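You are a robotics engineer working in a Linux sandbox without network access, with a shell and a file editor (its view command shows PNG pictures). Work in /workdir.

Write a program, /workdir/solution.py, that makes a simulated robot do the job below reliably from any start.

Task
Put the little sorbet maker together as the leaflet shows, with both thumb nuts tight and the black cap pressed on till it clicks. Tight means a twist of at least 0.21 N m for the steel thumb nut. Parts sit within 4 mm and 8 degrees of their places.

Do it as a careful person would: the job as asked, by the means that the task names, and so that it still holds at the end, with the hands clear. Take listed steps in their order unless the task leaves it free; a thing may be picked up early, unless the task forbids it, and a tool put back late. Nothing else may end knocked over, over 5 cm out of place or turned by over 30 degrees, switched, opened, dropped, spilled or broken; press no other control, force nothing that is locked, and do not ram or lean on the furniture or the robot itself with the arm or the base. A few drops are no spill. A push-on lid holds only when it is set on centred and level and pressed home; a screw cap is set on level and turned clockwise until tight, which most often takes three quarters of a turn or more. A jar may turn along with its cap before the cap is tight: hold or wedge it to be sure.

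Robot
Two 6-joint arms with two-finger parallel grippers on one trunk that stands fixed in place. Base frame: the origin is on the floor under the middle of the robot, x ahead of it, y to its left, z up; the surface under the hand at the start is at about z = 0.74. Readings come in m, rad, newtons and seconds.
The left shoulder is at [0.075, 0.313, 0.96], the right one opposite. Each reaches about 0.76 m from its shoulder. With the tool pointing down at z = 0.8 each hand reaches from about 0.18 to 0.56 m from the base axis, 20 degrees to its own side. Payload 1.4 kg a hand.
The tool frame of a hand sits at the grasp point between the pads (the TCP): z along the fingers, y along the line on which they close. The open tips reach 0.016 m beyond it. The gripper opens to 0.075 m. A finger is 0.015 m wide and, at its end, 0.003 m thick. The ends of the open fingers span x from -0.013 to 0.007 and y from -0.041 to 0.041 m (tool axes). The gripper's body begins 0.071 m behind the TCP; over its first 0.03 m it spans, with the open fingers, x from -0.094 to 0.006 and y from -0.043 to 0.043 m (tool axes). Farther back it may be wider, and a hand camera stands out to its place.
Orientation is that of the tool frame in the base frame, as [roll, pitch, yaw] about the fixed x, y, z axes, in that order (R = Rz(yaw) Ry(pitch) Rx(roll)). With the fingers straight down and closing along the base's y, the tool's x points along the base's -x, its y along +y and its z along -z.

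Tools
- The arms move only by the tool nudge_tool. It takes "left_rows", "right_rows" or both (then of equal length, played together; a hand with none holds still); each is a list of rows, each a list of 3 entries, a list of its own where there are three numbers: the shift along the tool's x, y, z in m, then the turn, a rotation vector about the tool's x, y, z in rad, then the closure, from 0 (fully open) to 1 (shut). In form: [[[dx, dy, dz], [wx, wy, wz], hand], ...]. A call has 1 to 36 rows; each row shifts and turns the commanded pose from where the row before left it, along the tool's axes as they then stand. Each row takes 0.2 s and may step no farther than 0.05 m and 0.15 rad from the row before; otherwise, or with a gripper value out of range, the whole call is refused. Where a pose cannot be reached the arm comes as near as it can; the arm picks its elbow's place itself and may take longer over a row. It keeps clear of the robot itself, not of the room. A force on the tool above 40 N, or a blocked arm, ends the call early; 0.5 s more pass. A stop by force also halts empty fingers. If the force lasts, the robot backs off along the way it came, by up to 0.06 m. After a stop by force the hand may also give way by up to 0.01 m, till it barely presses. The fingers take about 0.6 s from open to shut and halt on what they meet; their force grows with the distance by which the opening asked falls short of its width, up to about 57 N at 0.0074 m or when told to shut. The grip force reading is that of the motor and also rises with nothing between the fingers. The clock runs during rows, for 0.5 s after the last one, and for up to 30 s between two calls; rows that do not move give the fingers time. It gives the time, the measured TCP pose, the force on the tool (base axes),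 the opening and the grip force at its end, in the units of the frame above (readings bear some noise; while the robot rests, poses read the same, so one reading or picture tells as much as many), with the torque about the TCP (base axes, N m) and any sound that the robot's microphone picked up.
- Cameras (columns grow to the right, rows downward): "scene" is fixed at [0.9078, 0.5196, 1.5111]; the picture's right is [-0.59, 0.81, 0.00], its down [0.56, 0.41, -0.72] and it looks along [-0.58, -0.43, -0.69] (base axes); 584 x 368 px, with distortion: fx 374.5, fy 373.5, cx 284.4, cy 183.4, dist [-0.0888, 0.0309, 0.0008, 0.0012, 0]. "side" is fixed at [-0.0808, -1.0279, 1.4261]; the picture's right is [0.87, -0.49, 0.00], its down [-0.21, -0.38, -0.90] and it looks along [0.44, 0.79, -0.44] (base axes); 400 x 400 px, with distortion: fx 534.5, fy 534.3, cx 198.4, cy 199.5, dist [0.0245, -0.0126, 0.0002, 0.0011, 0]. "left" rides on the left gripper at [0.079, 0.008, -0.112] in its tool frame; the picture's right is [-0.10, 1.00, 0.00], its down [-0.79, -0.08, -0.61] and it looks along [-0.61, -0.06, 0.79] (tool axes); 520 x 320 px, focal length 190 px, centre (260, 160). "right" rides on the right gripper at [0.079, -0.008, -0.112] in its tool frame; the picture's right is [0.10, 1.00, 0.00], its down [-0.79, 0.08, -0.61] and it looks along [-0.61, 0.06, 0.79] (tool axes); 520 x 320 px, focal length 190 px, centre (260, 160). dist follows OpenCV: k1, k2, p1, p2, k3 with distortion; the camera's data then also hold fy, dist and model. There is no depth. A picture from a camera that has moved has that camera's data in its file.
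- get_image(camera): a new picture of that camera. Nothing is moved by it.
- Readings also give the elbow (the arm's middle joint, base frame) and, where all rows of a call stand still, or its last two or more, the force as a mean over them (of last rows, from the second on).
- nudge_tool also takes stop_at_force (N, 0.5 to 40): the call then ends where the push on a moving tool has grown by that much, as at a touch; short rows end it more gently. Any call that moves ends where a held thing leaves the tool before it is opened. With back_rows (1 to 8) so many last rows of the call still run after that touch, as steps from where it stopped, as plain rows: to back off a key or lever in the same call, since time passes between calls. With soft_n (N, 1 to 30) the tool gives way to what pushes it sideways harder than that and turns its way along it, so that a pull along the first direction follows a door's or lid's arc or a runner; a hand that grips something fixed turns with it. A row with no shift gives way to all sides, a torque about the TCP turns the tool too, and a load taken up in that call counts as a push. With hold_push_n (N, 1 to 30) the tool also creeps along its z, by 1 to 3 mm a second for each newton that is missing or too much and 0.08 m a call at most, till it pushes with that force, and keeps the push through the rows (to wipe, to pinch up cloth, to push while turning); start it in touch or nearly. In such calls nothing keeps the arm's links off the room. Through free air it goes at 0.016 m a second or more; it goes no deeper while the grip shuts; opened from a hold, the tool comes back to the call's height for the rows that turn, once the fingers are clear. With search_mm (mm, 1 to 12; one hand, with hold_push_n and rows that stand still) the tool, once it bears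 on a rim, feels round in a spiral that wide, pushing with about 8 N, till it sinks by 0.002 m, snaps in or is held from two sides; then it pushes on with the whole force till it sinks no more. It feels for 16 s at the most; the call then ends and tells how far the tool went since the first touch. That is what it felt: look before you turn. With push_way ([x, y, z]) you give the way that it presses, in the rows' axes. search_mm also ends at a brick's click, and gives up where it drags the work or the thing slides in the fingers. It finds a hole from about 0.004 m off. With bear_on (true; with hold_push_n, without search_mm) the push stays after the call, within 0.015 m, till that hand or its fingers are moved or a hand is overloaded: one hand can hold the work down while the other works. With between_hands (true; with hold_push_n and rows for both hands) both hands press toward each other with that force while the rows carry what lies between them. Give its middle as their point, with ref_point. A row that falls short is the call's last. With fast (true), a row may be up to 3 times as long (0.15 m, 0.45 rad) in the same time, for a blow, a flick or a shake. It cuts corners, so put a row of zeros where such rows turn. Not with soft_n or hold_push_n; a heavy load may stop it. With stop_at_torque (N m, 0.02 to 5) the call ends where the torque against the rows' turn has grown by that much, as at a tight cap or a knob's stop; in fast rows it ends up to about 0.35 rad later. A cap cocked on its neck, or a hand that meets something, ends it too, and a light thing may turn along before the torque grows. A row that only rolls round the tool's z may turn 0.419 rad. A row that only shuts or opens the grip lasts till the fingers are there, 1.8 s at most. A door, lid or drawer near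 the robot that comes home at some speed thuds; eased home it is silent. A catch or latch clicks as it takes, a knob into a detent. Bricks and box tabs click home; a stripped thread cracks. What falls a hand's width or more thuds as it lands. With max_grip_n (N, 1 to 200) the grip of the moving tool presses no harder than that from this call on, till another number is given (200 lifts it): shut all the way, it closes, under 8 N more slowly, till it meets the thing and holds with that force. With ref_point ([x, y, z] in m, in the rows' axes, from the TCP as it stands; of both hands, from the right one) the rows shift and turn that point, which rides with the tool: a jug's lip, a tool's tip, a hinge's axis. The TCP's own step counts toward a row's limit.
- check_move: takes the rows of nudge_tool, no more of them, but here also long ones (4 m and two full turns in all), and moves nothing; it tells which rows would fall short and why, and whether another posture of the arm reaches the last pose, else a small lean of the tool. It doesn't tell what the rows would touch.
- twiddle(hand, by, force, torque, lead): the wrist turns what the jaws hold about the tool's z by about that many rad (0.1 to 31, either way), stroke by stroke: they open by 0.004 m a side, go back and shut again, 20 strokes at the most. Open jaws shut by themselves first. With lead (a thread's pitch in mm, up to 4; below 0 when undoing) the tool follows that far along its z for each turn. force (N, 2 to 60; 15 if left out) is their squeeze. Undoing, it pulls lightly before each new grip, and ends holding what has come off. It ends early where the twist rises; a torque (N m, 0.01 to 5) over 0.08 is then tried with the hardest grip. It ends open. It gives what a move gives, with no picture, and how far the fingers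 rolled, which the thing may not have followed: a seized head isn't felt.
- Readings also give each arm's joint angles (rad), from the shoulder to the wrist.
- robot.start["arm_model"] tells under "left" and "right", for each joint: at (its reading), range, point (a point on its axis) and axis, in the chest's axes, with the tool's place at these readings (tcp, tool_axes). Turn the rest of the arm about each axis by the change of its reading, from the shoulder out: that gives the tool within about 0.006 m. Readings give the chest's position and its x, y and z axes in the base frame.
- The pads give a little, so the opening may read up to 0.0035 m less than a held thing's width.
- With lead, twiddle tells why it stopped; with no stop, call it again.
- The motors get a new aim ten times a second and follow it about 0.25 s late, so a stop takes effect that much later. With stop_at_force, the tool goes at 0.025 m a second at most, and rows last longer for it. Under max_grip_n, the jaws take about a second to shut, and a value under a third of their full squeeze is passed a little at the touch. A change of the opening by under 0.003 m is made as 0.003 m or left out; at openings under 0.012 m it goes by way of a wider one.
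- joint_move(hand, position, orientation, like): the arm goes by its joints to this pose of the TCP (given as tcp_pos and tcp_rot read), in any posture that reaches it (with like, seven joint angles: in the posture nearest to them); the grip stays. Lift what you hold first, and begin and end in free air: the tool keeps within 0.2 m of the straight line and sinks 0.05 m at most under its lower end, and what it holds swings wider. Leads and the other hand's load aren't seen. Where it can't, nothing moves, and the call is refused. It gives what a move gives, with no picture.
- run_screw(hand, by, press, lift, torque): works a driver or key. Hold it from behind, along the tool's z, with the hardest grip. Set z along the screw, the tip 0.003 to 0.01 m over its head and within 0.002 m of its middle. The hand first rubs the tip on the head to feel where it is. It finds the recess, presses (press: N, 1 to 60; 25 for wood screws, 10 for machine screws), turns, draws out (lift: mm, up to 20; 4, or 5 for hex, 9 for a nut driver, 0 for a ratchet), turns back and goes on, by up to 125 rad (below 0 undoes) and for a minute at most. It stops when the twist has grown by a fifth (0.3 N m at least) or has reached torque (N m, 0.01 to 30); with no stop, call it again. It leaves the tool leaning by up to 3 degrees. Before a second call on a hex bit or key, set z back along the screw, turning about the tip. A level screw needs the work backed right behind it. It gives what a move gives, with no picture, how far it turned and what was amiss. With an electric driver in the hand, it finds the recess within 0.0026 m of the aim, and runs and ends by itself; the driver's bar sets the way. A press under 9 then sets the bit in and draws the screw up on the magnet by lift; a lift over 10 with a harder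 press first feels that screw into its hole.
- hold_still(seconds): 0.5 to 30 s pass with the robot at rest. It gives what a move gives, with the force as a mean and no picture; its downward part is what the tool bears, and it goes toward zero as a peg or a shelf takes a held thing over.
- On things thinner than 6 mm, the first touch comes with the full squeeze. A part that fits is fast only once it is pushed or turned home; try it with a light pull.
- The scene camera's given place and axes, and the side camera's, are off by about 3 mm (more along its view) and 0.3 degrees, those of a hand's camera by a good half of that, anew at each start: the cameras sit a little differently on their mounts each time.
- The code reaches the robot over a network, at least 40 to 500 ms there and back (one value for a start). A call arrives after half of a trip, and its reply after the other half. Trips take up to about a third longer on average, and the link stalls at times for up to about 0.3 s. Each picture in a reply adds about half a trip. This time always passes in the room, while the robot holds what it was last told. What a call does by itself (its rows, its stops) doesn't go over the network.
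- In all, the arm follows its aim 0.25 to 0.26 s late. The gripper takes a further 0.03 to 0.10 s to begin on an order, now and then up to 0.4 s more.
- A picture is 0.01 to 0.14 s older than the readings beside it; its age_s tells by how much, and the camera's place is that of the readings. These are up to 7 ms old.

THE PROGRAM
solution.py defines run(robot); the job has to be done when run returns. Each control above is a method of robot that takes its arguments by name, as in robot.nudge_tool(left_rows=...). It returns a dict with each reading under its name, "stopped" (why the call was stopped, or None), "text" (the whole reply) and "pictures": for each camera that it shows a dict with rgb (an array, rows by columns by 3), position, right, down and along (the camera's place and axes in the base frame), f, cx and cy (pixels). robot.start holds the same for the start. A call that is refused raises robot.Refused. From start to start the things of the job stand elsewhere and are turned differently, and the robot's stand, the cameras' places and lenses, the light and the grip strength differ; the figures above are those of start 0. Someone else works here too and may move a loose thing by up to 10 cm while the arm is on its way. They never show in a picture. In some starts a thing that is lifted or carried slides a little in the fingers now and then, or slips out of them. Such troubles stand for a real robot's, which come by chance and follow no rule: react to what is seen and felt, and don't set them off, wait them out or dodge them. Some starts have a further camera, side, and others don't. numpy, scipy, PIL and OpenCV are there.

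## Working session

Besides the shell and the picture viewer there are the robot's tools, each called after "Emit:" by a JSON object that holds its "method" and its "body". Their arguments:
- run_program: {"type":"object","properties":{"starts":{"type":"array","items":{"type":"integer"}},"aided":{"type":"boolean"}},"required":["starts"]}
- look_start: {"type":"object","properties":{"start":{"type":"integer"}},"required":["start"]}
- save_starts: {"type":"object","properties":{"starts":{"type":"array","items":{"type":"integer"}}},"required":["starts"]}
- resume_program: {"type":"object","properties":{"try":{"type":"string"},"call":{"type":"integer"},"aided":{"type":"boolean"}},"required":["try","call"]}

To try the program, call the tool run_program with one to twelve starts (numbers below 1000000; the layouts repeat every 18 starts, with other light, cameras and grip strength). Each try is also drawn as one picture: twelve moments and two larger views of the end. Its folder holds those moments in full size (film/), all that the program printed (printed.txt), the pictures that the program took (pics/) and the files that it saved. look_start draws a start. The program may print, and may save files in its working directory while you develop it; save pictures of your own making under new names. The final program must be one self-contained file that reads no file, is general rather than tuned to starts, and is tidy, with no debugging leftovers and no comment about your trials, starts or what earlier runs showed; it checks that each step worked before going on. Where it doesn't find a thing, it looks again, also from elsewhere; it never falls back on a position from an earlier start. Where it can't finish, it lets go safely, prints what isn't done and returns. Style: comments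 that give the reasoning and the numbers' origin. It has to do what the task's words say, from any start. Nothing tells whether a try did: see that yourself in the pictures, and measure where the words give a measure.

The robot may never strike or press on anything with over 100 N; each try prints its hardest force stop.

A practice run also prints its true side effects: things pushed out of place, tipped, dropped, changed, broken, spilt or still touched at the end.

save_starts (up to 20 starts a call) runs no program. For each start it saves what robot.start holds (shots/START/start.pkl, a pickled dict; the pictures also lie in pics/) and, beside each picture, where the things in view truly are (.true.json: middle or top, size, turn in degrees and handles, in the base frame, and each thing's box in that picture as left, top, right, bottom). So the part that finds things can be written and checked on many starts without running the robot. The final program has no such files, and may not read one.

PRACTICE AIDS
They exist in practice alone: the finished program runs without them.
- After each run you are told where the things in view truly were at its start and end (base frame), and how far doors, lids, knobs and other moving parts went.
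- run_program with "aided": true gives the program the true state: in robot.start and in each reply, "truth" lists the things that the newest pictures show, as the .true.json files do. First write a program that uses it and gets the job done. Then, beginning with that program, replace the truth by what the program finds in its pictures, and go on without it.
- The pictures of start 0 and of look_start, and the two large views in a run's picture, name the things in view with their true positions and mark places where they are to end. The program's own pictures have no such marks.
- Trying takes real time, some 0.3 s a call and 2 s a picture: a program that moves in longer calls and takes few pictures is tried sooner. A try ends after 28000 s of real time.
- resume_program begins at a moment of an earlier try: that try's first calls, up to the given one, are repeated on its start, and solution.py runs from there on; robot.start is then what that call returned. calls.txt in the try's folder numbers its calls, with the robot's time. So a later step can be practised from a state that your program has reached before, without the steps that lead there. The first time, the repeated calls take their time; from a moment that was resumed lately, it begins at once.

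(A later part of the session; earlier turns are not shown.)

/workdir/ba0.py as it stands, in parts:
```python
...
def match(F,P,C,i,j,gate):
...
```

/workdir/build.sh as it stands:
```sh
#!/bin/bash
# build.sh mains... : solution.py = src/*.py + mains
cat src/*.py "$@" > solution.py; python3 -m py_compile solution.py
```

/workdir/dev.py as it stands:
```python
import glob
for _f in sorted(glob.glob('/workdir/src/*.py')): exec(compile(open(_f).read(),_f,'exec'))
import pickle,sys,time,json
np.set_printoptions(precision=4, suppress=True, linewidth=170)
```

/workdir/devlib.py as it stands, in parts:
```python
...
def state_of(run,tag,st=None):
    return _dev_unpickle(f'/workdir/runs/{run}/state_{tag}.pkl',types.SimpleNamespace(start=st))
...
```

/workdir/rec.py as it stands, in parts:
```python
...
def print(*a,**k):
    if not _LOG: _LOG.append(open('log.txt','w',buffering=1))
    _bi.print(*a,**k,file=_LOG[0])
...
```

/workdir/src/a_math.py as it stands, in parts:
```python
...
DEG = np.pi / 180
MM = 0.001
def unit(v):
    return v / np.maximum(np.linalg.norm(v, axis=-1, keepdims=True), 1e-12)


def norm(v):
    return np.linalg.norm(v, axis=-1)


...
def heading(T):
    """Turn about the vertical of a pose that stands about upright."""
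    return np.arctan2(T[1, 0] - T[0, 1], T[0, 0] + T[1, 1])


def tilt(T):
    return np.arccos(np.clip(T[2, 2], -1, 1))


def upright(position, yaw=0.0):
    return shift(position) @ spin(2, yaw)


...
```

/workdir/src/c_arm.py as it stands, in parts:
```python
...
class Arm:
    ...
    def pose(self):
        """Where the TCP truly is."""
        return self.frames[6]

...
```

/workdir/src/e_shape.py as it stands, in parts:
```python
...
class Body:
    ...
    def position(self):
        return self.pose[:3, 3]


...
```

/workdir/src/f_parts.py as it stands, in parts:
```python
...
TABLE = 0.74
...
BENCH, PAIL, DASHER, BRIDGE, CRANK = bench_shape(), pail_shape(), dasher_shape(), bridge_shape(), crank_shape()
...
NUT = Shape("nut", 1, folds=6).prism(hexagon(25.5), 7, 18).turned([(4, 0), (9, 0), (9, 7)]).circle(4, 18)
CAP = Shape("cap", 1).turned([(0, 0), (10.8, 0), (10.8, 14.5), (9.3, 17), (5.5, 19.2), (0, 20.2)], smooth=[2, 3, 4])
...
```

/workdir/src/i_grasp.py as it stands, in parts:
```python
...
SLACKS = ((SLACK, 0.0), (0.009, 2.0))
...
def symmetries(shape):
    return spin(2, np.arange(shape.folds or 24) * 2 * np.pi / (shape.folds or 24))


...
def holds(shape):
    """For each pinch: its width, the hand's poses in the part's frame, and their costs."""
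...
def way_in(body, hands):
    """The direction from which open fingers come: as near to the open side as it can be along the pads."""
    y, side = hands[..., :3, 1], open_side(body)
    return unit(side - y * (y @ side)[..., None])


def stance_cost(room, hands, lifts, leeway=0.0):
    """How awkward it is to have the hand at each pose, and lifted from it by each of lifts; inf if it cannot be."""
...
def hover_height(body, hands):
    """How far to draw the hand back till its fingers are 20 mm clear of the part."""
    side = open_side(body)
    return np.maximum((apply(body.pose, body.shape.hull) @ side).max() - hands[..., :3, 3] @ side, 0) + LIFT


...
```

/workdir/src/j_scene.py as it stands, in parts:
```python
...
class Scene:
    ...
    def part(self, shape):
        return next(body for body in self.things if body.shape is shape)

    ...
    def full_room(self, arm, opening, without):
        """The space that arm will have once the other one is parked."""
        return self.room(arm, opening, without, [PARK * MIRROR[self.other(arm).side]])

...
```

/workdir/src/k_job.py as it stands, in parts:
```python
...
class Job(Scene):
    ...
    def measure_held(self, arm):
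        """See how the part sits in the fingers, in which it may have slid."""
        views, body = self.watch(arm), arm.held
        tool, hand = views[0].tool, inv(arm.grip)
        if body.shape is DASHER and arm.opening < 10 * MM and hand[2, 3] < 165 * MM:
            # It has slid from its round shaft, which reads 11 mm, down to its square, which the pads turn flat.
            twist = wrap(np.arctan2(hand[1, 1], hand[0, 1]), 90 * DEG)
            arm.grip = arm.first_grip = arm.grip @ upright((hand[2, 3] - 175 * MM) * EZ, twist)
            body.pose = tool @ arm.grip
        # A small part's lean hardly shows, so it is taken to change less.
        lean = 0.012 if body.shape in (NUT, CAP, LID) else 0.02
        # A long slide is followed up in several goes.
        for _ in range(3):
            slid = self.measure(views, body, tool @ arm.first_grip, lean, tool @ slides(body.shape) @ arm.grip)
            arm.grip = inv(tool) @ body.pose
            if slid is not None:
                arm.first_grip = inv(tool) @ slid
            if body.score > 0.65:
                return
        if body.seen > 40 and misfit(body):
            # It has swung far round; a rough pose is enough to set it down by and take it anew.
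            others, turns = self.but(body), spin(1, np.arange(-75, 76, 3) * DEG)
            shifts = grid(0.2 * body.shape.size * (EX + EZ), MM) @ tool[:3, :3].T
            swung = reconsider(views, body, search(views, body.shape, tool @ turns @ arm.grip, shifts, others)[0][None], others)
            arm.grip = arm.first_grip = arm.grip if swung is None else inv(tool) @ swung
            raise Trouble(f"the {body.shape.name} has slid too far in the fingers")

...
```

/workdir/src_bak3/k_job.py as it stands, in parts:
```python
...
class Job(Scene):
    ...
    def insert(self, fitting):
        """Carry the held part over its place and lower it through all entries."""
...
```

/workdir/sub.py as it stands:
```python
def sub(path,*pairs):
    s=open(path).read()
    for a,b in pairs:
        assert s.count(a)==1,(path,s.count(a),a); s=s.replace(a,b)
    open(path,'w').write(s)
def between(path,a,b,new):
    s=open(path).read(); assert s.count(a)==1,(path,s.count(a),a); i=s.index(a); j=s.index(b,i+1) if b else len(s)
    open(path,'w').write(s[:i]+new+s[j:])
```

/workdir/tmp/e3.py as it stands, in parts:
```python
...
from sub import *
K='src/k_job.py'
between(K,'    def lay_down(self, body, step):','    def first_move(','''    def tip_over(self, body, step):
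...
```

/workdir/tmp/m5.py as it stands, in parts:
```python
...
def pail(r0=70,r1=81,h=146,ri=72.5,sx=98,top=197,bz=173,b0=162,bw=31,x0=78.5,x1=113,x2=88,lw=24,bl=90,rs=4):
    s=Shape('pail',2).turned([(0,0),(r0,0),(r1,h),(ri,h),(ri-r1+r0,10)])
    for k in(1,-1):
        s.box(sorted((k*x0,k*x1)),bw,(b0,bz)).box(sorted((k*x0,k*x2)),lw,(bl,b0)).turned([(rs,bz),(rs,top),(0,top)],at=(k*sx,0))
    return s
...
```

```bash
cd /workdir && python3 - <<'E'
from sub import sub
sub('src/k_job.py',("""twist)
            body.pose = tool @ arm.grip
""","""twist)
"""))
E
for s in 142 146 147; do echo "== $s"; grep -n -B3 -A7 "Trouble" runs/040_start$s/log.txt | grep -v "measured \(pail\|can\|lid\|dasher\)" | cut -c1-170; done
```

```text
== 142
138-  closed [0.7, -1.1, -0.3, -3.3, 2.3, 3.4] 0.03 52.0
139-  lifted [-1.6, 0.0, -8.4, -8.3, 9.2, 1.2] 0.03 [0.1, -1.5, -6.8]
140-   >> 378.2 stopped in row 5 (right hand): the held thing left the tool; the commanded pose is now the measured one ['stopped in row 5 (right hand): the held thing le
141:Trouble: the right arm did not get where it was sent (stopped in row 5 (right hand): the held thing left the tool; the commanded pose is now the measured one) t 379.8
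142-  locate bridge 0.02 [21.1, -26.0, -240.9, -253.0, 160.1, -52.9] 5 0.6692065546318914
143-[39]  locate bridge 0.02 [19.1, -27.2, -238.2, -271.0, 204.1, -57.9] 3 0.6514769074773828
144-[40]  locate bridge 0.13 [19.2, -25.9, -239.9, -256.9, 216.8, -50.1] 2 0.6907687713173105
145-[41]  locate bridge 0.02 [19.5, -25.7, -238.9, -264.8, 179.2, -54.4] 4 0.6661617811209904
146-[42]bridge left 13.7 width 30.0 pitch 5 6 sweep 0 t 589.6
147-  sighted bridge [-0.7, -1.6, 0.3, 3.6, 8.0, 4.5] 0.71 141
148-[43]  sighted bridge [0.7, -1.2, -1.3, 12.7, 23.3, 0.9] 0.84 216
== 146
198-  closed [-1.4, -0.9, -2.2, 1.4, -5.8, 3.0] 0.0244 52.2
199-  lifted [-0.8, 0.2, -3.1, -0.9, 12.6, 4.2] 0.0244 [-0.9, 0.4, -2.6]
200-   >> 523.3 stopped in row 4 (left hand): the held thing left the tool; the commanded pose is now the measured one ['stopped in row 4 (left hand): the held thing left
201:Trouble: the left arm did not get where it was sent (stopped in row 4 (left hand): the held thing left the tool; the commanded pose is now the measured one) t 525.1
202-  locate nut 0.02 [13.9, -34.4, -112.5, -3098.5, -478.2, -176.2] 178 0.6519069012874849
203-[54]nut left 2.2 width 28.9 pitch 12 12 sweep 0 t 554.4
204-  sighted nut [1.4, -0.8, -0.0, 0.1, -0.1, 11.3] 0.74 35
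205-[55]  sighted pail [1.0, 0.1, -0.1, 1.4, -1.5, -0.0] 0.58 80
206-[56]  sighted nut [0.9, 0.4, -0.2, -0.2, 0.3, 30.2] 0.7 61
207-[57]  sighted nut [-0.1, 0.0, -0.2, 0.0, 0.2, 10.7] 0.74 96
208-[58]   arrive [-0.7, -0.6, -0.1, 3.3, -1.1, -0.7] [-2.3, -4.5, 7.9, -5.1, 3.1, -1.8] [0.5, 0.4, 0.8, 1.0, -0.5, -0.3]
--
521-  sighted cap [-0.1, 0.3, -0.1, -0.0, -0.1, 0.0] 0.75 16
522-[102]  sighted pail [-0.4, 0.2, 0.0, 0.9, 0.5, 0.3] 0.72 89
523-[103]  sighted cap [6.3, -1.5, 0.0, 0.0, 0.0, -0.0] 0.06 24
524:[104]Trouble: the cap is not where it was t 1393.7
525-  locate cap 0.02 [-16.9, -53.5, -1.2, 39.3, 38.9, 0.2] 3 0.5781137567522231
526-[105]  locate cap 0.02 [-16.8, -53.2, 13.2, -3121.8, 0.1, 34.2] 178 0.5894117777008773
527-[106]cap left 3.8 width 22.0 pitch 30 30 sweep 0 t 1531.9
528-  sighted cap [0.1, 0.9, -0.1, 0.0, 0.0, 0.0] 0.78 20
529-[107]  sighted pail [-10.0, -10.0, 0.0, 0.0, 0.0, 0.0] 0.0 0
530-[108]  sighted cap [-0.4, 0.3, -0.1, -0.0, -0.0, -0.0] 0.81 24
531-[109]  sighted cap [0.1, -0.0, -0.1, -0.0, 0.0, 0.0] 0.85 44
== 147
175-  at pick [1.5, 0.7, -0.9] [0.2, 0.7, -1.0, -0.6, -1.5, 1.8]
176-  closed [1.2, 0.2, -0.4, -2.2, -0.6, 0.8] 0.0245 58.7
177-   >> 494.6 stopped in row 6 (left hand): the held thing left the tool; the commanded pose is now the measured one ['stopped in row 6 (left hand): the held thing left
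178:Trouble: the left arm was stopped in row 6 (left hand): the held thing left the tool; the commanded pose is now the measured one t 495.6
179-  locate nut 0.02 [-1.7, -0.4, -26.4, -1.8, -3.8, -71.3] 0 0.7688141053496007
180-[45]nut left 2.2 width 28.9 pitch 30 30 sweep 0 t 546.9
181-  sighted nut [-1.2, 0.1, -0.0, -0.0, -0.0, 8.3] 0.68 11
182-[46]  sighted pail [-1.3, 0.4, 0.4, 2.0, -0.3, -0.5] 0.68 165
183-[47]  sighted nut [0.8, -0.2, -0.3, 0.0, -0.1, 2.2] 0.83 47
184-[48]  sighted nut [-0.1, 0.0, -0.3, 0.0, -0.1, 1.8] 0.82 58
185-[49]   arrive [-1.4, 1.0, -0.2, 1.6, -0.3, 1.0] [2.6, -3.7, 6.8, -2.5, 1.7, 1.7] [0.5, -0.2, -0.7, -0.1, -1.0, 1.0]
```

```bash
cd /workdir && ./build.sh rec.py && timeout 400 python3 -u mock.py 4 2>&1 | tail -2 | cut -c1-200; rm -rf runs/01[1-9]_start*/pics runs/02*_start*/pics
```

```text
 4 can 37 | dasher 82 | lid 143 | bridge 197 | nut 445 | nut 691 | crank 730 | cap 840 calls 299 rows 3283 pics 79 cpu 67
```

Emit:
{"method": "run_program", "body": {"starts": [150,151,152,153,154,155,156,157]}}

```text
start 150: the program ran to its end; ended at 874 s after 321 calls; force stops 0; side effects: none; picture: runs/041_start150/film.png
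truly, at the start (base frame, m): little sorbet pail middle [0.447, -0.12, 0.838], turned -16.0 degrees; little cream can middle [0.545, -0.328, 0.807], turned -53.0 degrees; little dasher middle [0.43, -0.464, 0.838], turned 150.0 degrees; can lid middle [0.387, -0.302, 0.753], turned -83.0 degrees; iron bridge middle [0.565, 0.13, 0.766], turned -90.0 degrees; little crank middle [0.468, 0.295, 0.752], turned -29.0 degrees; steel thumb nut middle [0.373, 0.029, 0.749], turned 114.0 degrees; steel thumb nut middle [0.349, 0.277, 0.749], turned -62.0 degrees; shaft cap middle [0.368, 0.084, 0.75], turned -62.0 degrees; brass column middle [0.418, 0.345, 0.79], turned -90.0 degrees; roof knob middle [0.418, 0.39, 0.763], turned -90.0 degrees
truly, at the end (base frame, m): little sorbet pail middle [0.447, -0.12, 0.838], turned -16.0 degrees; little cream can middle [0.448, -0.121, 0.821], turned -11.0 degrees; little dasher middle [0.447, -0.119, 0.856], turned 165.0 degrees; can lid middle [0.448, -0.119, 0.895], turned 81.0 degrees; iron bridge middle [0.447, -0.121, 0.917], turned -16.0 degrees; little crank middle [0.468, 0.295, 0.752], turned -29.0 degrees; steel thumb nut middle [0.345, -0.065, 0.749], turned 115.0 degrees; steel thumb nut middle [0.353, -0.093, 0.932], turned 39.0 degrees; shaft cap middle [0.368, 0.084, 0.75], turned -62.0 degrees; feeder flower middle [0.418, 0.52, 0.763], turned -90.0 degrees; feeder flower middle [0.418, 0.565, 0.763], turned -90.0 degrees; feeder flower middle [0.418, 0.475, 0.763], turned -90.0 degrees; feeder flower middle [0.418, 0.43, 0.763], turned -90.0 degrees; roof knob middle [0.418, 0.39, 0.763], turned -90.0 degrees; brass column middle [0.418, 0.345, 0.79], turned -90.0 degrees
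== end t 873.8 calls 321 real 2231 cpu 299 rss 385
Trouble: the right arm was emptied t 156.4
[50]Trouble: the nut is not where it was t 502.9
Stopped: no way was found to take the nut. Not done: the second nut tight; the crank on the shaft; the cap pressed on.

start 151: the program ran to its end; ended at 1298 s after 479 calls; force stops 0; side effects: none; picture: runs/041_start151/film.png
truly, at the start (base frame, m): little sorbet pail middle [0.461, 0.059, 0.838], turned -93.0 degrees; little cream can middle [0.501, -0.175, 0.807], turned -82.0 degrees; little dasher middle [0.348, -0.221, 0.838], turned 116.0 degrees; can lid middle [0.283, 0.035, 0.753], turned -25.0 degrees; iron bridge middle [0.515, 0.327, 0.766], turned -90.0 degrees; little crank middle [0.295, 0.231, 0.769], turned -92.0 degrees; steel thumb nut middle [0.466, 0.337, 0.757], turned 135.0 degrees; steel thumb nut middle [0.314, 0.408, 0.749], turned -43.0 degrees; shaft cap middle [0.299, 0.136, 0.75], turned 161.0 degrees; jalousie leaflet middle [0.681, -0.157, 0.873], turned 90.0 degrees; brass column middle [0.368, 0.545, 0.79], turned -90.0 degrees; sorbet maker leaflet middle [0.679, 0.267, 0.873], turned -90.0 degrees; roof knob middle [0.368, 0.59, 0.763], turned -90.0 degrees
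truly, at the end (base frame, m): little sorbet pail middle [0.462, 0.059, 0.838], turned -93.0 degrees; little cream can middle [0.462, 0.059, 0.821], turned -27.0 degrees; can lid middle [0.462, 0.059, 0.895], turned -75.0 degrees; iron bridge middle [0.463, 0.059, 0.917], turned -93.0 degrees; little crank middle [0.496, 0.057, 0.954], turned -4.0 degrees; steel thumb nut middle [0.457, -0.039, 0.932], turned 41.0 degrees; steel thumb nut middle [0.466, 0.157, 0.932], turned -161.0 degrees; shaft cap middle [0.462, 0.059, 0.953], turned 113.0 degrees; brass column middle [0.368, 0.545, 0.79], turned -90.0 degrees; roof knob middle [0.368, 0.59, 0.763], turned -90.0 degrees; feeder flower middle [0.368, 0.63, 0.763], turned -90.0 degrees; feeder flower middle [0.368, 0.675, 0.763], turned -90.0 degrees; feeder flower middle [0.368, 0.72, 0.763], turned -90.0 degrees; feeder flower middle [0.368, 0.765, 0.763], turned -90.0 degrees; feeder roof middle [0.488, 0.583, 0.757], turned -90.0 degrees
== end t 1297.4 calls 479 real 2885 cpu 139 rss 376
Trouble: the left arm did not get where it was sent (stopped in row 5 (left hand): the held thing left the tool; the commanded pose is now the measure

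start 152: the program ran to its end; ended at 1289 s after 514 calls; force stops 0; side effects: none; picture: runs/041_start152/film.png
truly, at the start (base frame, m): little sorbet pail middle [0.353, 0.059, 0.838], turned -34.0 degrees; little cream can middle [0.482, -0.187, 0.807], turned -112.0 degrees; little dasher middle [0.446, -0.314, 0.838], turned 95.0 degrees; can lid middle [0.341, -0.195, 0.753], turned -2.0 degrees; iron bridge middle [0.492, 0.329, 0.765], turned -102.0 degrees; little crank middle [0.361, 0.444, 0.774], turned 179.0 degrees; steel thumb nut middle [0.293, 0.285, 0.749], turned -138.0 degrees; steel thumb nut middle [0.371, 0.497, 0.749], turned -137.0 degrees; shaft cap middle [0.393, 0.253, 0.758], turned 100.0 degrees; brass column middle [0.368, 0.545, 0.79], turned -90.0 degrees; sorbet maker leaflet middle [0.679, 0.267, 0.873], turned -90.0 degrees; roof knob middle [0.368, 0.59, 0.763], turned -90.0 degrees
truly, at the end (base frame, m): little sorbet pail middle [0.353, 0.059, 0.838], turned -34.0 degrees; little cream can middle [0.354, 0.059, 0.821], turned -54.0 degrees; can lid middle [0.353, 0.058, 0.895], turned 5.0 degrees; iron bridge middle [0.353, 0.058, 0.917], turned -35.0 degrees; little crank middle [0.335, 0.03, 0.955], turned -123.0 degrees; steel thumb nut middle [0.272, 0.114, 0.932], turned -140.0 degrees; steel thumb nut middle [0.434, 0.004, 0.932], turned 131.0 degrees; shaft cap middle [0.353, 0.059, 0.952], turned -85.0 degrees; brass column middle [0.368, 0.545, 0.79], turned -90.0 degrees; roof knob middle [0.368, 0.59, 0.763], turned -90.0 degrees; feeder flower middle [0.368, 0.63, 0.763], turned -90.0 degrees; feeder flower middle [0.368, 0.675, 0.763], turned -90.0 degrees; feeder flower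 middle [0.368, 0.72, 0.763], turned -90.0 degrees; feeder flower middle [0.368, 0.765, 0.763], turned -90.0 degrees; feeder roof middle [0.488, 0.583, 0.757], turned -90.0 degrees
== end t 1288.5 calls 514 real 2993 cpu 143 rss 388
[24]Trouble: the lid is not where it was t 253.4
[109]Trouble: the crank is not where it was t 1273.8

start 153: the program ran to its end; ended at 1286 s after 506 calls; force stops 0; side effects: none; picture: runs/041_start153/film.png
truly, at the start (base frame, m): little sorbet pail middle [0.322, -0.037, 0.838], turned 160.0 degrees; little cream can middle [0.445, -0.223, 0.807], turned -105.0 degrees; little dasher middle [0.339, -0.375, 0.838], turned -116.0 degrees; can lid middle [0.308, -0.221, 0.753], turned -98.0 degrees; iron bridge middle [0.465, 0.227, 0.766], turned -90.0 degrees; little crank middle [0.383, 0.176, 0.777], turned -27.0 degrees; steel thumb nut middle [0.388, 0.384, 0.749], turned 82.0 degrees; steel thumb nut middle [0.272, 0.243, 0.749], turned -100.0 degrees; shaft cap middle [0.499, 0.027, 0.75], turned -119.0 degrees; brass column middle [0.318, 0.445, 0.79], turned -90.0 degrees; sorbet maker leaflet middle [0.629, 0.167, 0.873], turned -90.0 degrees; roof knob middle [0.318, 0.49, 0.763], turned -90.0 degrees; feeder flower middle [0.318, 0.53, 0.763], turned -90.0 degrees; feeder roof middle [0.438, 0.483, 0.757], turned -90.0 degrees
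truly, at the end (base frame, m): little sorbet pail middle [0.32, -0.037, 0.838], turned 160.0 degrees; little cream can middle [0.32, -0.036, 0.821], turned -51.0 degrees; can lid middle [0.321, -0.037, 0.895], turned -117.0 degrees; iron bridge middle [0.32, -0.038, 0.917], turned -20.0 degrees; little crank middle [0.309, -0.069, 0.954], turned -110.0 degrees; steel thumb nut middle [0.413, -0.07, 0.932], turned -96.0 degrees; steel thumb nut middle [0.228, -0.004, 0.932], turned 54.0 degrees; shaft cap middle [0.321, -0.037, 0.953], turned -79.0 degrees; feeder flower middle [0.318, 0.53, 0.763], turned -90.0 degrees; brass column middle [0.318, 0.445, 0.79], turned -90.0 degrees; feeder flower middle [0.318, 0.575, 0.763], turned -90.0 degrees; roof knob middle [0.318, 0.49, 0.763], turned -90.0 degrees; feeder flower middle [0.318, 0.62, 0.763], turned -90.0 degrees; feeder flower middle [0.318, 0.665, 0.763], turned -90.0 degrees; feeder roof middle [0.438, 0.483, 0.757], turned -90.0 degrees; feeder cover middle [0.445, 0.65, 0.75], turned -90.0 degrees
== end t 1285.3 calls 506 real 2894 cpu 146 rss 375
Trouble: the left arm did not get where it was sent (stopped in row 6 (left hand): the held thing left the tool; the commanded pose is now the measure
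[64]Trouble: the left arm cannot reach where it has to go t 793.4

start 154: the program ran to its end; ended at 1257 s after 478 calls; force stops 0; side effects: none; picture: runs/041_start154/film.png
truly, at the start (base frame, m): little sorbet pail middle [0.406, -0.141, 0.838], turned -98.0 degrees; little cream can middle [0.249, -0.221, 0.807], turned -175.0 degrees; little dasher middle [0.36, -0.49, 0.838], turned 68.0 degrees; can lid middle [0.403, -0.357, 0.753], turned 67.0 degrees; iron bridge middle [0.465, 0.127, 0.766], turned -90.0 degrees; little crank middle [0.4, 0.061, 0.781], turned 93.0 degrees; steel thumb nut middle [0.412, 0.144, 0.757], turned 93.0 degrees; steel thumb nut middle [0.238, -0.051, 0.749], turned -117.0 degrees; shaft cap middle [0.281, 0.276, 0.75], turned 28.0 degrees; feeder flower middle [0.318, 0.43, 0.763], turned -90.0 degrees; feeder flower middle [0.318, 0.475, 0.763], turned -90.0 degrees; brass column middle [0.318, 0.345, 0.79], turned -90.0 degrees; feeder flower middle [0.318, 0.52, 0.763], turned -90.0 degrees; roof knob middle [0.318, 0.39, 0.763], turned -90.0 degrees; feeder flower middle [0.318, 0.565, 0.763], turned -90.0 degrees; feeder roof middle [0.438, 0.383, 0.757], turned -90.0 degrees
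truly, at the end (base frame, m): little sorbet pail middle [0.406, -0.141, 0.838], turned -98.0 degrees; little cream can middle [0.407, -0.141, 0.821], turned -118.0 degrees; can lid middle [0.407, -0.14, 0.895], turned -25.0 degrees; iron bridge middle [0.407, -0.14, 0.917], turned -98.0 degrees; little crank middle [0.374, -0.136, 0.954], turned 171.0 degrees; steel thumb nut middle [0.392, -0.238, 0.932], turned -23.0 degrees; steel thumb nut middle [0.42, -0.044, 0.932], turned -65.0 degrees; shaft cap middle [0.407, -0.141, 0.953], turned -41.0 degrees; feeder flower middle [0.318, 0.52, 0.763], turned -90.0 degrees; feeder flower middle [0.318, 0.565, 0.763], turned -90.0 degrees; feeder flower middle [0.318, 0.475, 0.763], turned -90.0 degrees; feeder flower middle [0.318, 0.43, 0.763], turned -90.0 degrees; roof knob middle [0.318, 0.39, 0.763], turned -90.0 degrees; brass column middle [0.318, 0.345, 0.79], turned -90.0 degrees; feeder cover middle [0.445, 0.55, 0.75], turned -90.0 degrees; feeder roof middle [0.438, 0.383, 0.757], turned -90.0 degrees
== end t 1256.4 calls 478 real 2894 cpu 149 rss 375
Trouble: the crank has slid too far in the fingers t 1054.1

start 155: the program ran to its end; ended at 1329 s after 514 calls; force stops 0; side effects: none; picture: runs/041_start155/film.png
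truly, at the start (base frame, m): little sorbet pail middle [0.468, 0.008, 0.838], turned 154.0 degrees; little cream can middle [0.523, -0.202, 0.807], turned -71.0 degrees; little dasher middle [0.521, -0.333, 0.838], turned -56.0 degrees; can lid middle [0.372, -0.27, 0.753], turned 55.0 degrees; iron bridge middle [0.555, 0.272, 0.766], turned -85.0 degrees; little crank middle [0.397, 0.306, 0.774], turned 120.0 degrees; steel thumb nut middle [0.346, 0.445, 0.749], turned -51.0 degrees; steel thumb nut middle [0.446, 0.205, 0.757], turned 173.0 degrees; shaft cap middle [0.348, 0.215, 0.75], turned 157.0 degrees; brass column middle [0.418, 0.495, 0.79], turned -90.0 degrees; roof knob middle [0.418, 0.54, 0.763], turned -90.0 degrees; feeder flower middle [0.418, 0.58, 0.763], turned -90.0 degrees
truly, at the end (base frame, m): little sorbet pail middle [0.468, 0.008, 0.838], turned 154.0 degrees; little cream can middle [0.468, 0.009, 0.821], turned -35.0 degrees; can lid middle [0.469, 0.008, 0.895], turned 59.0 degrees; iron bridge middle [0.469, 0.008, 0.917], turned -26.0 degrees; little crank middle [0.481, 0.039, 0.954], turned 68.0 degrees; steel thumb nut middle [0.38, 0.051, 0.932], turned 19.0 degrees; steel thumb nut middle [0.556, -0.035, 0.932], turned 168.0 degrees; shaft cap middle [0.469, 0.007, 0.952], turned -95.0 degrees; brass column middle [0.418, 0.495, 0.79], turned -90.0 degrees; feeder flower middle [0.418, 0.58, 0.763], turned -90.0 degrees; roof knob middle [0.418, 0.54, 0.763], turned -90.0 degrees; feeder flower middle [0.418, 0.625, 0.763], turned -90.0 degrees; feeder flower middle [0.418, 0.67, 0.763], turned -90.0 degrees; feeder flower middle [0.418, 0.715, 0.763], turned -90.0 degrees; feeder roof middle [0.538, 0.533, 0.757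], turned -90.0 degrees
== end t 1328.8 calls 514 real 3126 cpu 135 rss 378
[45]Trouble: the nut is not where it was t 411.2

start 156: the program ran to its end; ended at 1365 s after 511 calls; force stops 0; side effects: none; picture: runs/041_start156/film.png
truly, at the start (base frame, m): little sorbet pail middle [0.479, 0.016, 0.838], turned -10.0 degrees; little cream can middle [0.542, -0.178, 0.807], turned -107.0 degrees; little dasher middle [0.538, -0.321, 0.838], turned 91.0 degrees; can lid middle [0.405, -0.172, 0.753], turned -108.0 degrees; iron bridge middle [0.565, 0.277, 0.766], turned -90.0 degrees; little crank middle [0.505, 0.251, 0.781], turned -118.0 degrees; steel thumb nut middle [0.5, 0.395, 0.757], turned -15.0 degrees; steel thumb nut middle [0.432, 0.241, 0.757], turned 55.0 degrees; shaft cap middle [0.354, 0.288, 0.75], turned 70.0 degrees; brass column middle [0.418, 0.495, 0.79], turned -90.0 degrees; roof knob middle [0.418, 0.54, 0.763], turned -90.0 degrees; feeder flower middle [0.418, 0.58, 0.763], turned -90.0 degrees
truly, at the end (base frame, m): little sorbet pail middle [0.479, 0.016, 0.838], turned -9.0 degrees; little cream can middle [0.479, 0.016, 0.821], turned -100.0 degrees; can lid middle [0.48, 0.017, 0.895], turned -107.0 degrees; iron bridge middle [0.48, 0.017, 0.917], turned 171.0 degrees; little crank middle [0.477, -0.018, 0.954], turned -97.0 degrees; steel thumb nut middle [0.576, 0.0, 0.932], turned -116.0 degrees; steel thumb nut middle [0.383, 0.031, 0.932], turned -6.0 degrees; shaft cap middle [0.481, 0.016, 0.952], turned 105.0 degrees; brass column middle [0.418, 0.495, 0.79], turned -90.0 degrees; feeder flower middle [0.418, 0.58, 0.763], turned -90.0 degrees; roof knob middle [0.418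, 0.54, 0.763], turned -90.0 degrees; feeder flower middle [0.418, 0.625, 0.763], turned -90.0 degrees; feeder flower middle [0.418, 0.67, 0.763], turned -90.0 degrees; feeder flower middle [0.418, 0.715, 0.763], turned -90.0 degrees; feeder roof middle [0.538, 0.533, 0.757], turned -90.0 degrees
== end t 1364.1 calls 511 real 3312 cpu 129 rss 373

start 157: the program ran to its end; ended at 1529 s after 511 calls; force stops 0; side effects: none; picture: runs/041_start157/film.png
truly, at the start (base frame, m): little sorbet pail middle [0.511, -0.005, 0.838], turned -87.0 degrees; little cream can middle [0.545, -0.215, 0.807], turned -103.0 degrees; little dasher middle [0.415, -0.313, 0.838], turned 106.0 degrees; can lid middle [0.357, -0.107, 0.753], turned -170.0 degrees; iron bridge middle [0.565, 0.277, 0.766], turned -90.0 degrees; little crank middle [0.485, 0.286, 0.777], turned -64.0 degrees; steel thumb nut middle [0.381, 0.193, 0.753], turned -77.0 degrees; steel thumb nut middle [0.372, 0.039, 0.749], turned 113.0 degrees; shaft cap middle [0.496, 0.191, 0.758], turned 148.0 degrees; brass column middle [0.418, 0.495, 0.79], turned -90.0 degrees; roof knob middle [0.418, 0.54, 0.763], turned -90.0 degrees; feeder flower middle [0.418, 0.58, 0.763], turned -90.0 degrees; feeder flower middle [0.418, 0.625, 0.763], turned -90.0 degrees; feeder flower middle [0.418, 0.67, 0.763], turned -90.0 degrees; feeder flower middle [0.418, 0.715, 0.763], turned -90.0 degrees; feeder roof middle [0.538, 0.533, 0.757], turned -90.0 degrees
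truly, at the end (base frame, m): little sorbet pail middle [0.511, -0.006, 0.838], turned -87.0 degrees; little cream can middle [0.512, -0.004, 0.821], turned -77.0 degrees; can lid middle [0.512, -0.006, 0.895], turned -152.0 degrees; iron bridge middle [0.512, -0.007, 0.917], turned -87.0 degrees; little crank middle [0.545, -0.005, 0.955], turned 2.0 degrees; steel thumb nut middle [0.516, -0.103, 0.932], turned 88.0 degrees; steel thumb nut middle [0.506, 0.092, 0.932], turned 67.0 degrees; shaft cap middle [0.511, -0.006, 0.952], turned 135.0 degrees; brass column middle [0.418, 0.495, 0.79], turned -90.0 degrees; feeder flower middle [0.418, 0.58, 0.763], turned -90.0 degrees; roof knob middle [0.418, 0.54, 0.763], turned -90.0 degrees; feeder flower middle [0.418, 0.625, 0.763], turned -90.0 degrees; feeder roof middle [0.538, 0.533, 0.757], turned -90.0 degrees
== end t 1527.6 calls 511 real 3367 cpu 150 rss 374
[84]Trouble: the cap is not where it was t 1317.5
```

```bash
cd /workdir; grep -n -B7 -A9 "Trouble" runs/041_start150/log.txt | grep -v "measured \(pail\)" | cut -c1-190; tail -12 runs/041_start150/log.txt | cut -c1-200
```

```text
14-[0]  sighted pail [-10.0, -10.0, 0.0, 0.0, 0.0, 0.0] 0.0 0
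15-[1]  sighted dasher [0.2, 2.6, 0.0, -0.1, -0.1, -0.0] 0.66 8
16-[2]  sighted can [-0.0, -0.5, -0.0, -0.5, 2.8, 0.0] 0.74 239
17-[3]  sighted can [-0.2, 0.1, -0.1, -0.1, 3.1, 0.2] 0.75 446
18-[4]   arrive [-0.9, 0.7, 0.3, 0.8, 0.1, -2.4] [1.4, -3.6, 4.0, 0.2, -1.2, 3.8] [-0.4, -1.1, 0.8, -1.2, 1.3, -0.0]
19-  at pick [1.0, -1.5, -0.4] [-0.0, 0.8, -3.0, 0.0, 3.4, -3.8]
20-  closed [-1.7, -0.3, -2.5, -6.5, -3.6, 0.6] 0.0045 52.5
21:Trouble: the right arm was emptied t 156.4
22-  locate can 0.02 [-0.3, -4.4, -40.6, 1.2, 5.5, 52.2] 0 0.653002816508133
23-[5]can right 0.2 width 2.0 pitch 30 30 sweep 0 t 184.3
24-  sighted can [-1.5, 0.3, 1.3, 1.0, 0.9, -0.1] 0.71 201
25-[6]  sighted pail [-10.0, -10.0, 0.0, 0.0, 0.0, 0.0] 0.0 0
26-[7]  sighted dasher [0.0, 1.8, -0.5, -1.5, 1.2, -21.8] 0.68 101
27-[8]  sighted can [-0.5, -0.3, 0.8, 0.2, 3.1, 0.1] 0.75 235
28-[9]  sighted can [-0.3, 0.0, 0.2, 0.2, 2.9, 0.1] 0.76 436
29-[10]   arrive [-0.2, -1.0, -1.8, 1.7, 1.0, 1.2] [-3.2, 2.3, 3.5, -5.4, 3.4, -3.3] [-0.5, -1.5, 1.3, -1.4, 0.8, -0.5]
30-  at pick [0.8, -0.5, -0.3] [-0.8, 0.5, 0.3, 3.9, -1.9, 1.4]
--
173-  measured lid [-0.8, 0.3, 0.0, -1.6, -0.6, -3.2] 0.69 167 [-0.1, -0.7, 144.2, 0.0, 0.7, -4.2] 
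174-[47]  adopt? [-0.6, 0.7, -0.1, 4.0, 9.9, -6.3]
175-== checkpoint 3bridge call 214 t 473.7 real 1277
176-nut right 2.0 width 28.9 pitch 18 18 sweep 0 t 473.7
177-  sighted nut [-0.4, 0.2, 0.0, 0.0, -0.0, -0.7] 0.69 38
178-[48]  sighted pail [-10.0, -10.0, 0.0, 0.0, 0.0, 0.0] 0.0 0
179-[49]  sighted nut [11.8, -4.6, -0.0, 0.0, 0.1, 6.9] 0.09 61
180:[50]Trouble: the nut is not where it was t 502.9
181-  locate nut 0.02 [-26.5, -95.3, -0.9, -18.2, 6.7, -6.4] 1 0.7591269114814513
182-[51]  adopt? [14.8, -24.7, -190.5, -1.4, -0.4, -94.0]
183-nut left 2.3 width 28.9 pitch 36 36 sweep 0 t 550.3
184-  sighted nut [-0.7, 0.7, -0.0, -0.0, -0.1, 9.1] 0.78 26
185-[52]  sighted nut [0.5, -0.3, 0.2, 0.0, 0.0, 23.8] 0.84 42
186-[53]  sighted nut [-0.0, 0.0, 0.1, -0.0, -0.1, 6.3] 0.85 68
187-[54]   arrive [-3.2, 0.8, -1.2, -0.4, 6.8, 0.9] [-0.1, -1.5, 12.9, -5.4, -3.1, 0.6] [-0.5, -0.0, 0.4, 0.1, 0.1, 0.5]
188-  at pick [1.3, 1.2, -1.2] [1.7, -2.5, -0.5, -5.2, -4.7, -0.7]
189-  closed [3.4, -0.5, 1.2, 1.8, 6.8, 0.4] 0.0243 52.7
  File "solution.py", line 2696, in run
    job.do(undone[0])
    ~~~~~~^^^^^^^^^^^
  File "solution.py", line 2670, in do
    if self.advance(step, keep_hold):
       ~~~~~~~~~~~~^^^^^^^^^^^^^^^^^
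  File "solution.py", line 2644, in advance
    raise DeadEnd(f"no way was found to take the {step.shape.name}")
<run_path>.DeadEnd: no way was found to take the nut

Stopped: no way was found to take the nut. Not done: the second nut tight; the crank on the shaft; the cap pressed on.
== end t 873.8 calls 321 real 2231 cpu 299 rss 385
```

View /workdir/runs/041_start150/film.png

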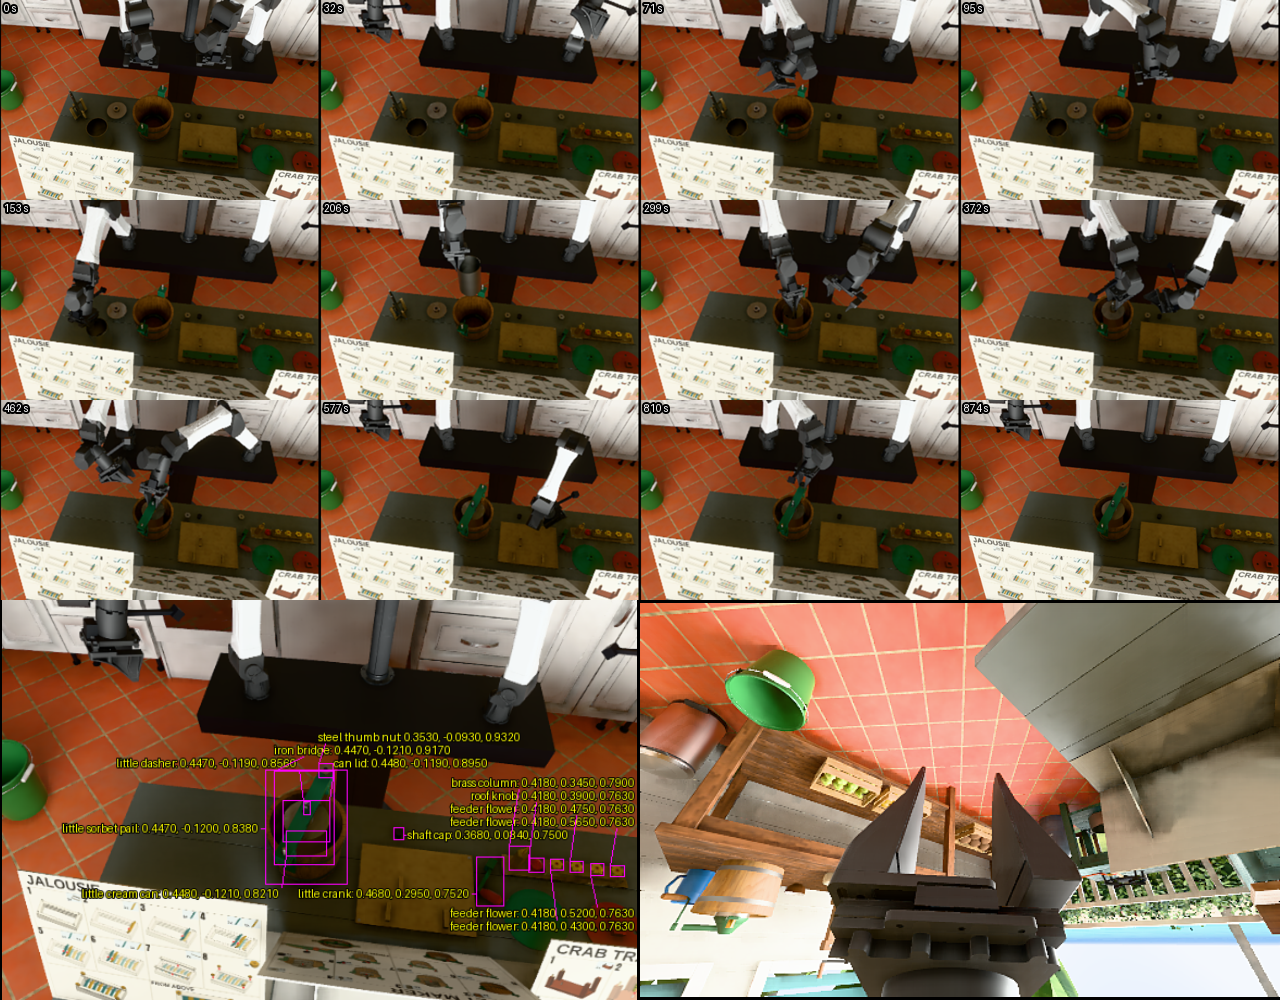

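```bash
cd /workdir && cat > tmp/z4.py <<'E'
import sys,pickle,time; sys.path.insert(0,'/workdir')
from devlib import *
def options(J,body,mode,leeway):
    best=np.inf; turns=symmetries(body.shape)
    for (slack,tight),(width,hands,costs),arm in itertools.product(SLACKS,holds(body.shape)[:2],J.arms):
        room=J.full_room(arm,width+slack,[body]); T=(body.pose@turns@hands[:,None]).reshape(-1,4,4)
        if mode=='up': lifts=[way_in(body,T)*hover_height(body,T)[:,None]]
        elif mode=='z': lifts=[-T[:,:3,2]*0.045]
        elif mode=='flat': lifts=[unit(-T[:,:3,2]*[1,1,0.35])*0.055]
        elif mode=='none': lifts=[]
        best=min(best,stance_cost(room,T,lifts,leeway).min())
        if best<np.inf: break
    return best<np.inf
for run in sys.argv[1:]:
    st,_=next(iter([(pickle.load(open(f'runs/{run}/log.pks','rb')),0)]))
    J=state_of(run,'4nut',st); pail=J.part(PAIL); nut=[b for b in J.things if b.shape is NUT and b not in J.assembled][0]
    J.things=[b for b in J.things if b.shape not in (CAP,CRANK)]
    print(run,pail.position.round(3),round(heading(pail.pose)/DEG))
    if '150' in run: print('actual',[options(J,nut,m,0.003) for m in ('up','z','flat','none')])
    for r in (88,100,116,135,160):
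        s=''
        for a in range(0,360,20):
            p=pail.position[:2]+r*MM*np.array([np.cos(a*DEG),np.sin(a*DEG)]); nut.pose=upright([*p,TABLE],0.3)
            s+=next((c for c,m,l in (('.','up',0),('l','up',.003),('z','z',.003),('f','flat',.003),('n','none',.003)) if options(J,nut,m,l)),'#')+' '
        print('%4d'%r,s,flush=True)
E
timeout 560 python3 tmp/z4.py 041_start150 > tmp/o1.txt 2>&1 & timeout 560 python3 tmp/z4.py 041_start153 > tmp/o2.txt 2>&1; wait; cat tmp/o1.txt tmp/o2.txt
```

```text
041_start150 [ 0.445 -0.121  0.738] 164
actual [np.True_, np.True_, np.True_, np.True_]
  88 # # # # l l . l # # l l l z . # # # 
 100 # # # n . . . . # # . . . . . # # # 
 116 # # # l l l . . n l . . . . . # # # 
041_start153 [ 0.321 -0.034  0.738] 161
  88 z z . l l l l # # # # # l z . l # # 
 100 l . . . . . . # # # # z . . . . # # 
```

```bash
cd /workdir && cat > tmp/z5.py <<'E'
import sys,pickle,time; sys.path.insert(0,'/workdir')
from devlib import *
run='041_start150'
st=pickle.load(open(f'runs/{run}/log.pks','rb'))
J=state_of(run,'4nut',st); pail=J.part(PAIL); body=[b for b in J.things if b.shape is NUT and b not in J.assembled][0]
print(body.position,tilt(body.pose),[ (b.shape.name,b.position.round(3)) for b in J.things])
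turns=symmetries(NUT)
for mode in ('up','z','none'):
  for leeway in (0,.003):
    for (slack,tight),(k,(width,hands,costs)),arm in itertools.product(SLACKS,enumerate(holds(NUT)),J.arms):
        room=J.full_room(arm,width+slack,[body]); T=(body.pose@turns@hands[:,None]).reshape(-1,4,4)
        lifts={'up':[way_in(body,T)*hover_height(body,T)[:,None]],'z':[-T[:,:3,2]*0.045],'none':[]}[mode]
        c=stance_cost(room,T,lifts,leeway); f=np.isfinite(c)
        if f.any(): print(mode,leeway,slack,k,arm.side,f.sum(),round(c.min(),1),'pitch',sorted(set(np.round(np.arccos(-T[f,2,2])/DEG))),'az',sorted(set(np.round(np.arctan2(T[f,1,2],T[f,0,2])/DEG))))
E
timeout 560 python3 tmp/z5.py
```

```text
[ 0.3439 -0.0663  0.7392] 0.0 [('bench', array([0.563, 0.127, 0.74 ])), ('pail', array([ 0.445, -0.121,  0.738])), ('can', array([ 0.447, -0.121,  0.753])), ('lid', array([ 0.446, -0.12 ,  0.882])), ('dasher', array([ 0.446, -0.122,  0.756])), ('bridge', array([ 0.446, -0.122,  0.91 ])), ('crank', array([0.422, 0.282, 0.751])), ('cap', array([0.366, 0.084, 0.74 ])), ('nut', array([ 0.351, -0.093,  0.922])), ('nut', array([ 0.344, -0.066,  0.739]))]
z 0.003 0.016 0 left 2 1.4 pitch [np.float64(48.0)] az [np.float64(-66.0)]
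z 0.003 0.016 3 left 2 1.5 pitch [np.float64(48.0)] az [np.float64(-81.0)]
z 0.003 0.016 4 left 2 1.4 pitch [np.float64(48.0)] az [np.float64(-66.0)]
z 0.003 0.009 0 left 2 1.4 pitch [np.float64(48.0)] az [np.float64(-66.0)]
z 0.003 0.009 4 left 2 1.4 pitch [np.float64(48.0)] az [np.float64(-66.0)]
none 0.003 0.016 0 left 2 1.3 pitch [np.float64(48.0)] az [np.float64(-66.0)]
none 0.003 0.016 3 left 2 1.4 pitch [np.float64(48.0)] az [np.float64(-81.0)]
none 0.003 0.016 4 left 2 1.3 pitch [np.float64(48.0)] az [np.float64(-66.0)]
none 0.003 0.009 0 left 2 1.3 pitch [np.float64(48.0)] az [np.float64(-66.0)]
none 0.003 0.009 4 left 2 1.3 pitch [np.float64(48.0)] az [np.float64(-66.0)]
```

```bash
cd /workdir && cat > tmp/z6.py <<'E'
import glob,re,numpy as np
n=0
for f in sorted(glob.glob('runs/01[89]_start*/log.txt')+glob.glob('runs/02[2347]_start*/log.txt')+glob.glob('runs/03[69]_start*/log.txt')+glob.glob('runs/04?_start*/log.txt')):
    L=[re.sub(r'^(\[\d+\])+','',l) for l in open(f,errors='ignore')]; n+=1
    pos={}
    for l in L[:40]:
        m=re.match(r'(\w+) \[\s*([-\d.]+)\s+([-\d.]+)\s+([-\d.]+)\s*\]',l)
        if m: pos.setdefault(m[1],[]).append(np.array([float(m[2]),float(m[3])]))
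    for i,l in enumerate(L):
        m=re.match(r'Trouble: the (\w+) is not where it was',l)
        if m:
            loc=[]
            for x in L[i+1:]:
                if x.startswith('  locate'): loc.append(x)
                else: break
            if not loc: continue
            d=np.array(eval('['+loc[-1].split('[')[1].split(']')[0]+']'))
            if np.hypot(*d[:2])>15: print(f[5:-8],m[1],'moved',round(np.hypot(*d[:2])),d[:3].round(),'turn',round(d[5]*.0573),'r to pail',[round(np.linalg.norm(p+d[:2]/1e3-pos['pail'][0])*1e3) for p in pos[m[1]]],l.split()[-1])
print(n)
E
python3 tmp/z6.py
```

```text
018_start10 cap moved 87 [  64.   58. -192.] turn -125 r to pail [479] 1950.5
019_start27 can moved 61 [-36. -49.   0.] turn 3 r to pail [252] 142.1
019_start27 cap moved 83 [ -68.  -48. -196.] turn -44 r to pail [111] 1584.9
022_start41 cap moved 68 [ 39. -56.   2.] turn 0 r to pail [287] 1378.6
022_start48 cap moved 74 [ 19. -71.  -2.] turn 0 r to pail [226] 1437.2
023_start54 nut moved 92 [11. 92.  0.] turn -143 r to pail [445, 455] 671.6
024_start81 lid moved 55 [-34. -43.  -1.] turn 0 r to pail [233] 295.2
024_start87 bridge moved 59 [-59.  -5.  -7.] turn 0 r to pail [257] 844.3
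024_start89 dasher moved 16 [ 4. 15.  7.] turn 1 r to pail [332] 311.0
027_start125 lid moved 51 [ 1. 51.  0.] turn 0 r to pail [184] 278.1
036_start126 nut moved 73 [-46. -56.  -1.] turn 2 r to pail [294, 320] 402.0
040_start146 cap moved 56 [-17. -53.  13.] turn 2 r to pail [223] 1393.7
041_start150 nut moved 99 [-26. -95.  -1.] turn 0 r to pail [326, 114] 502.9
041_start152 lid moved 64 [47. 42. -1.] turn 0 r to pail [214] 253.4
041_start155 nut moved 53 [53.  7.  0.] turn -5 r to pail [449, 206] 411.2
041_start157 cap moved 63 [-56.  30.   1.] turn 0 r to pail [237] 1317.5
76
```

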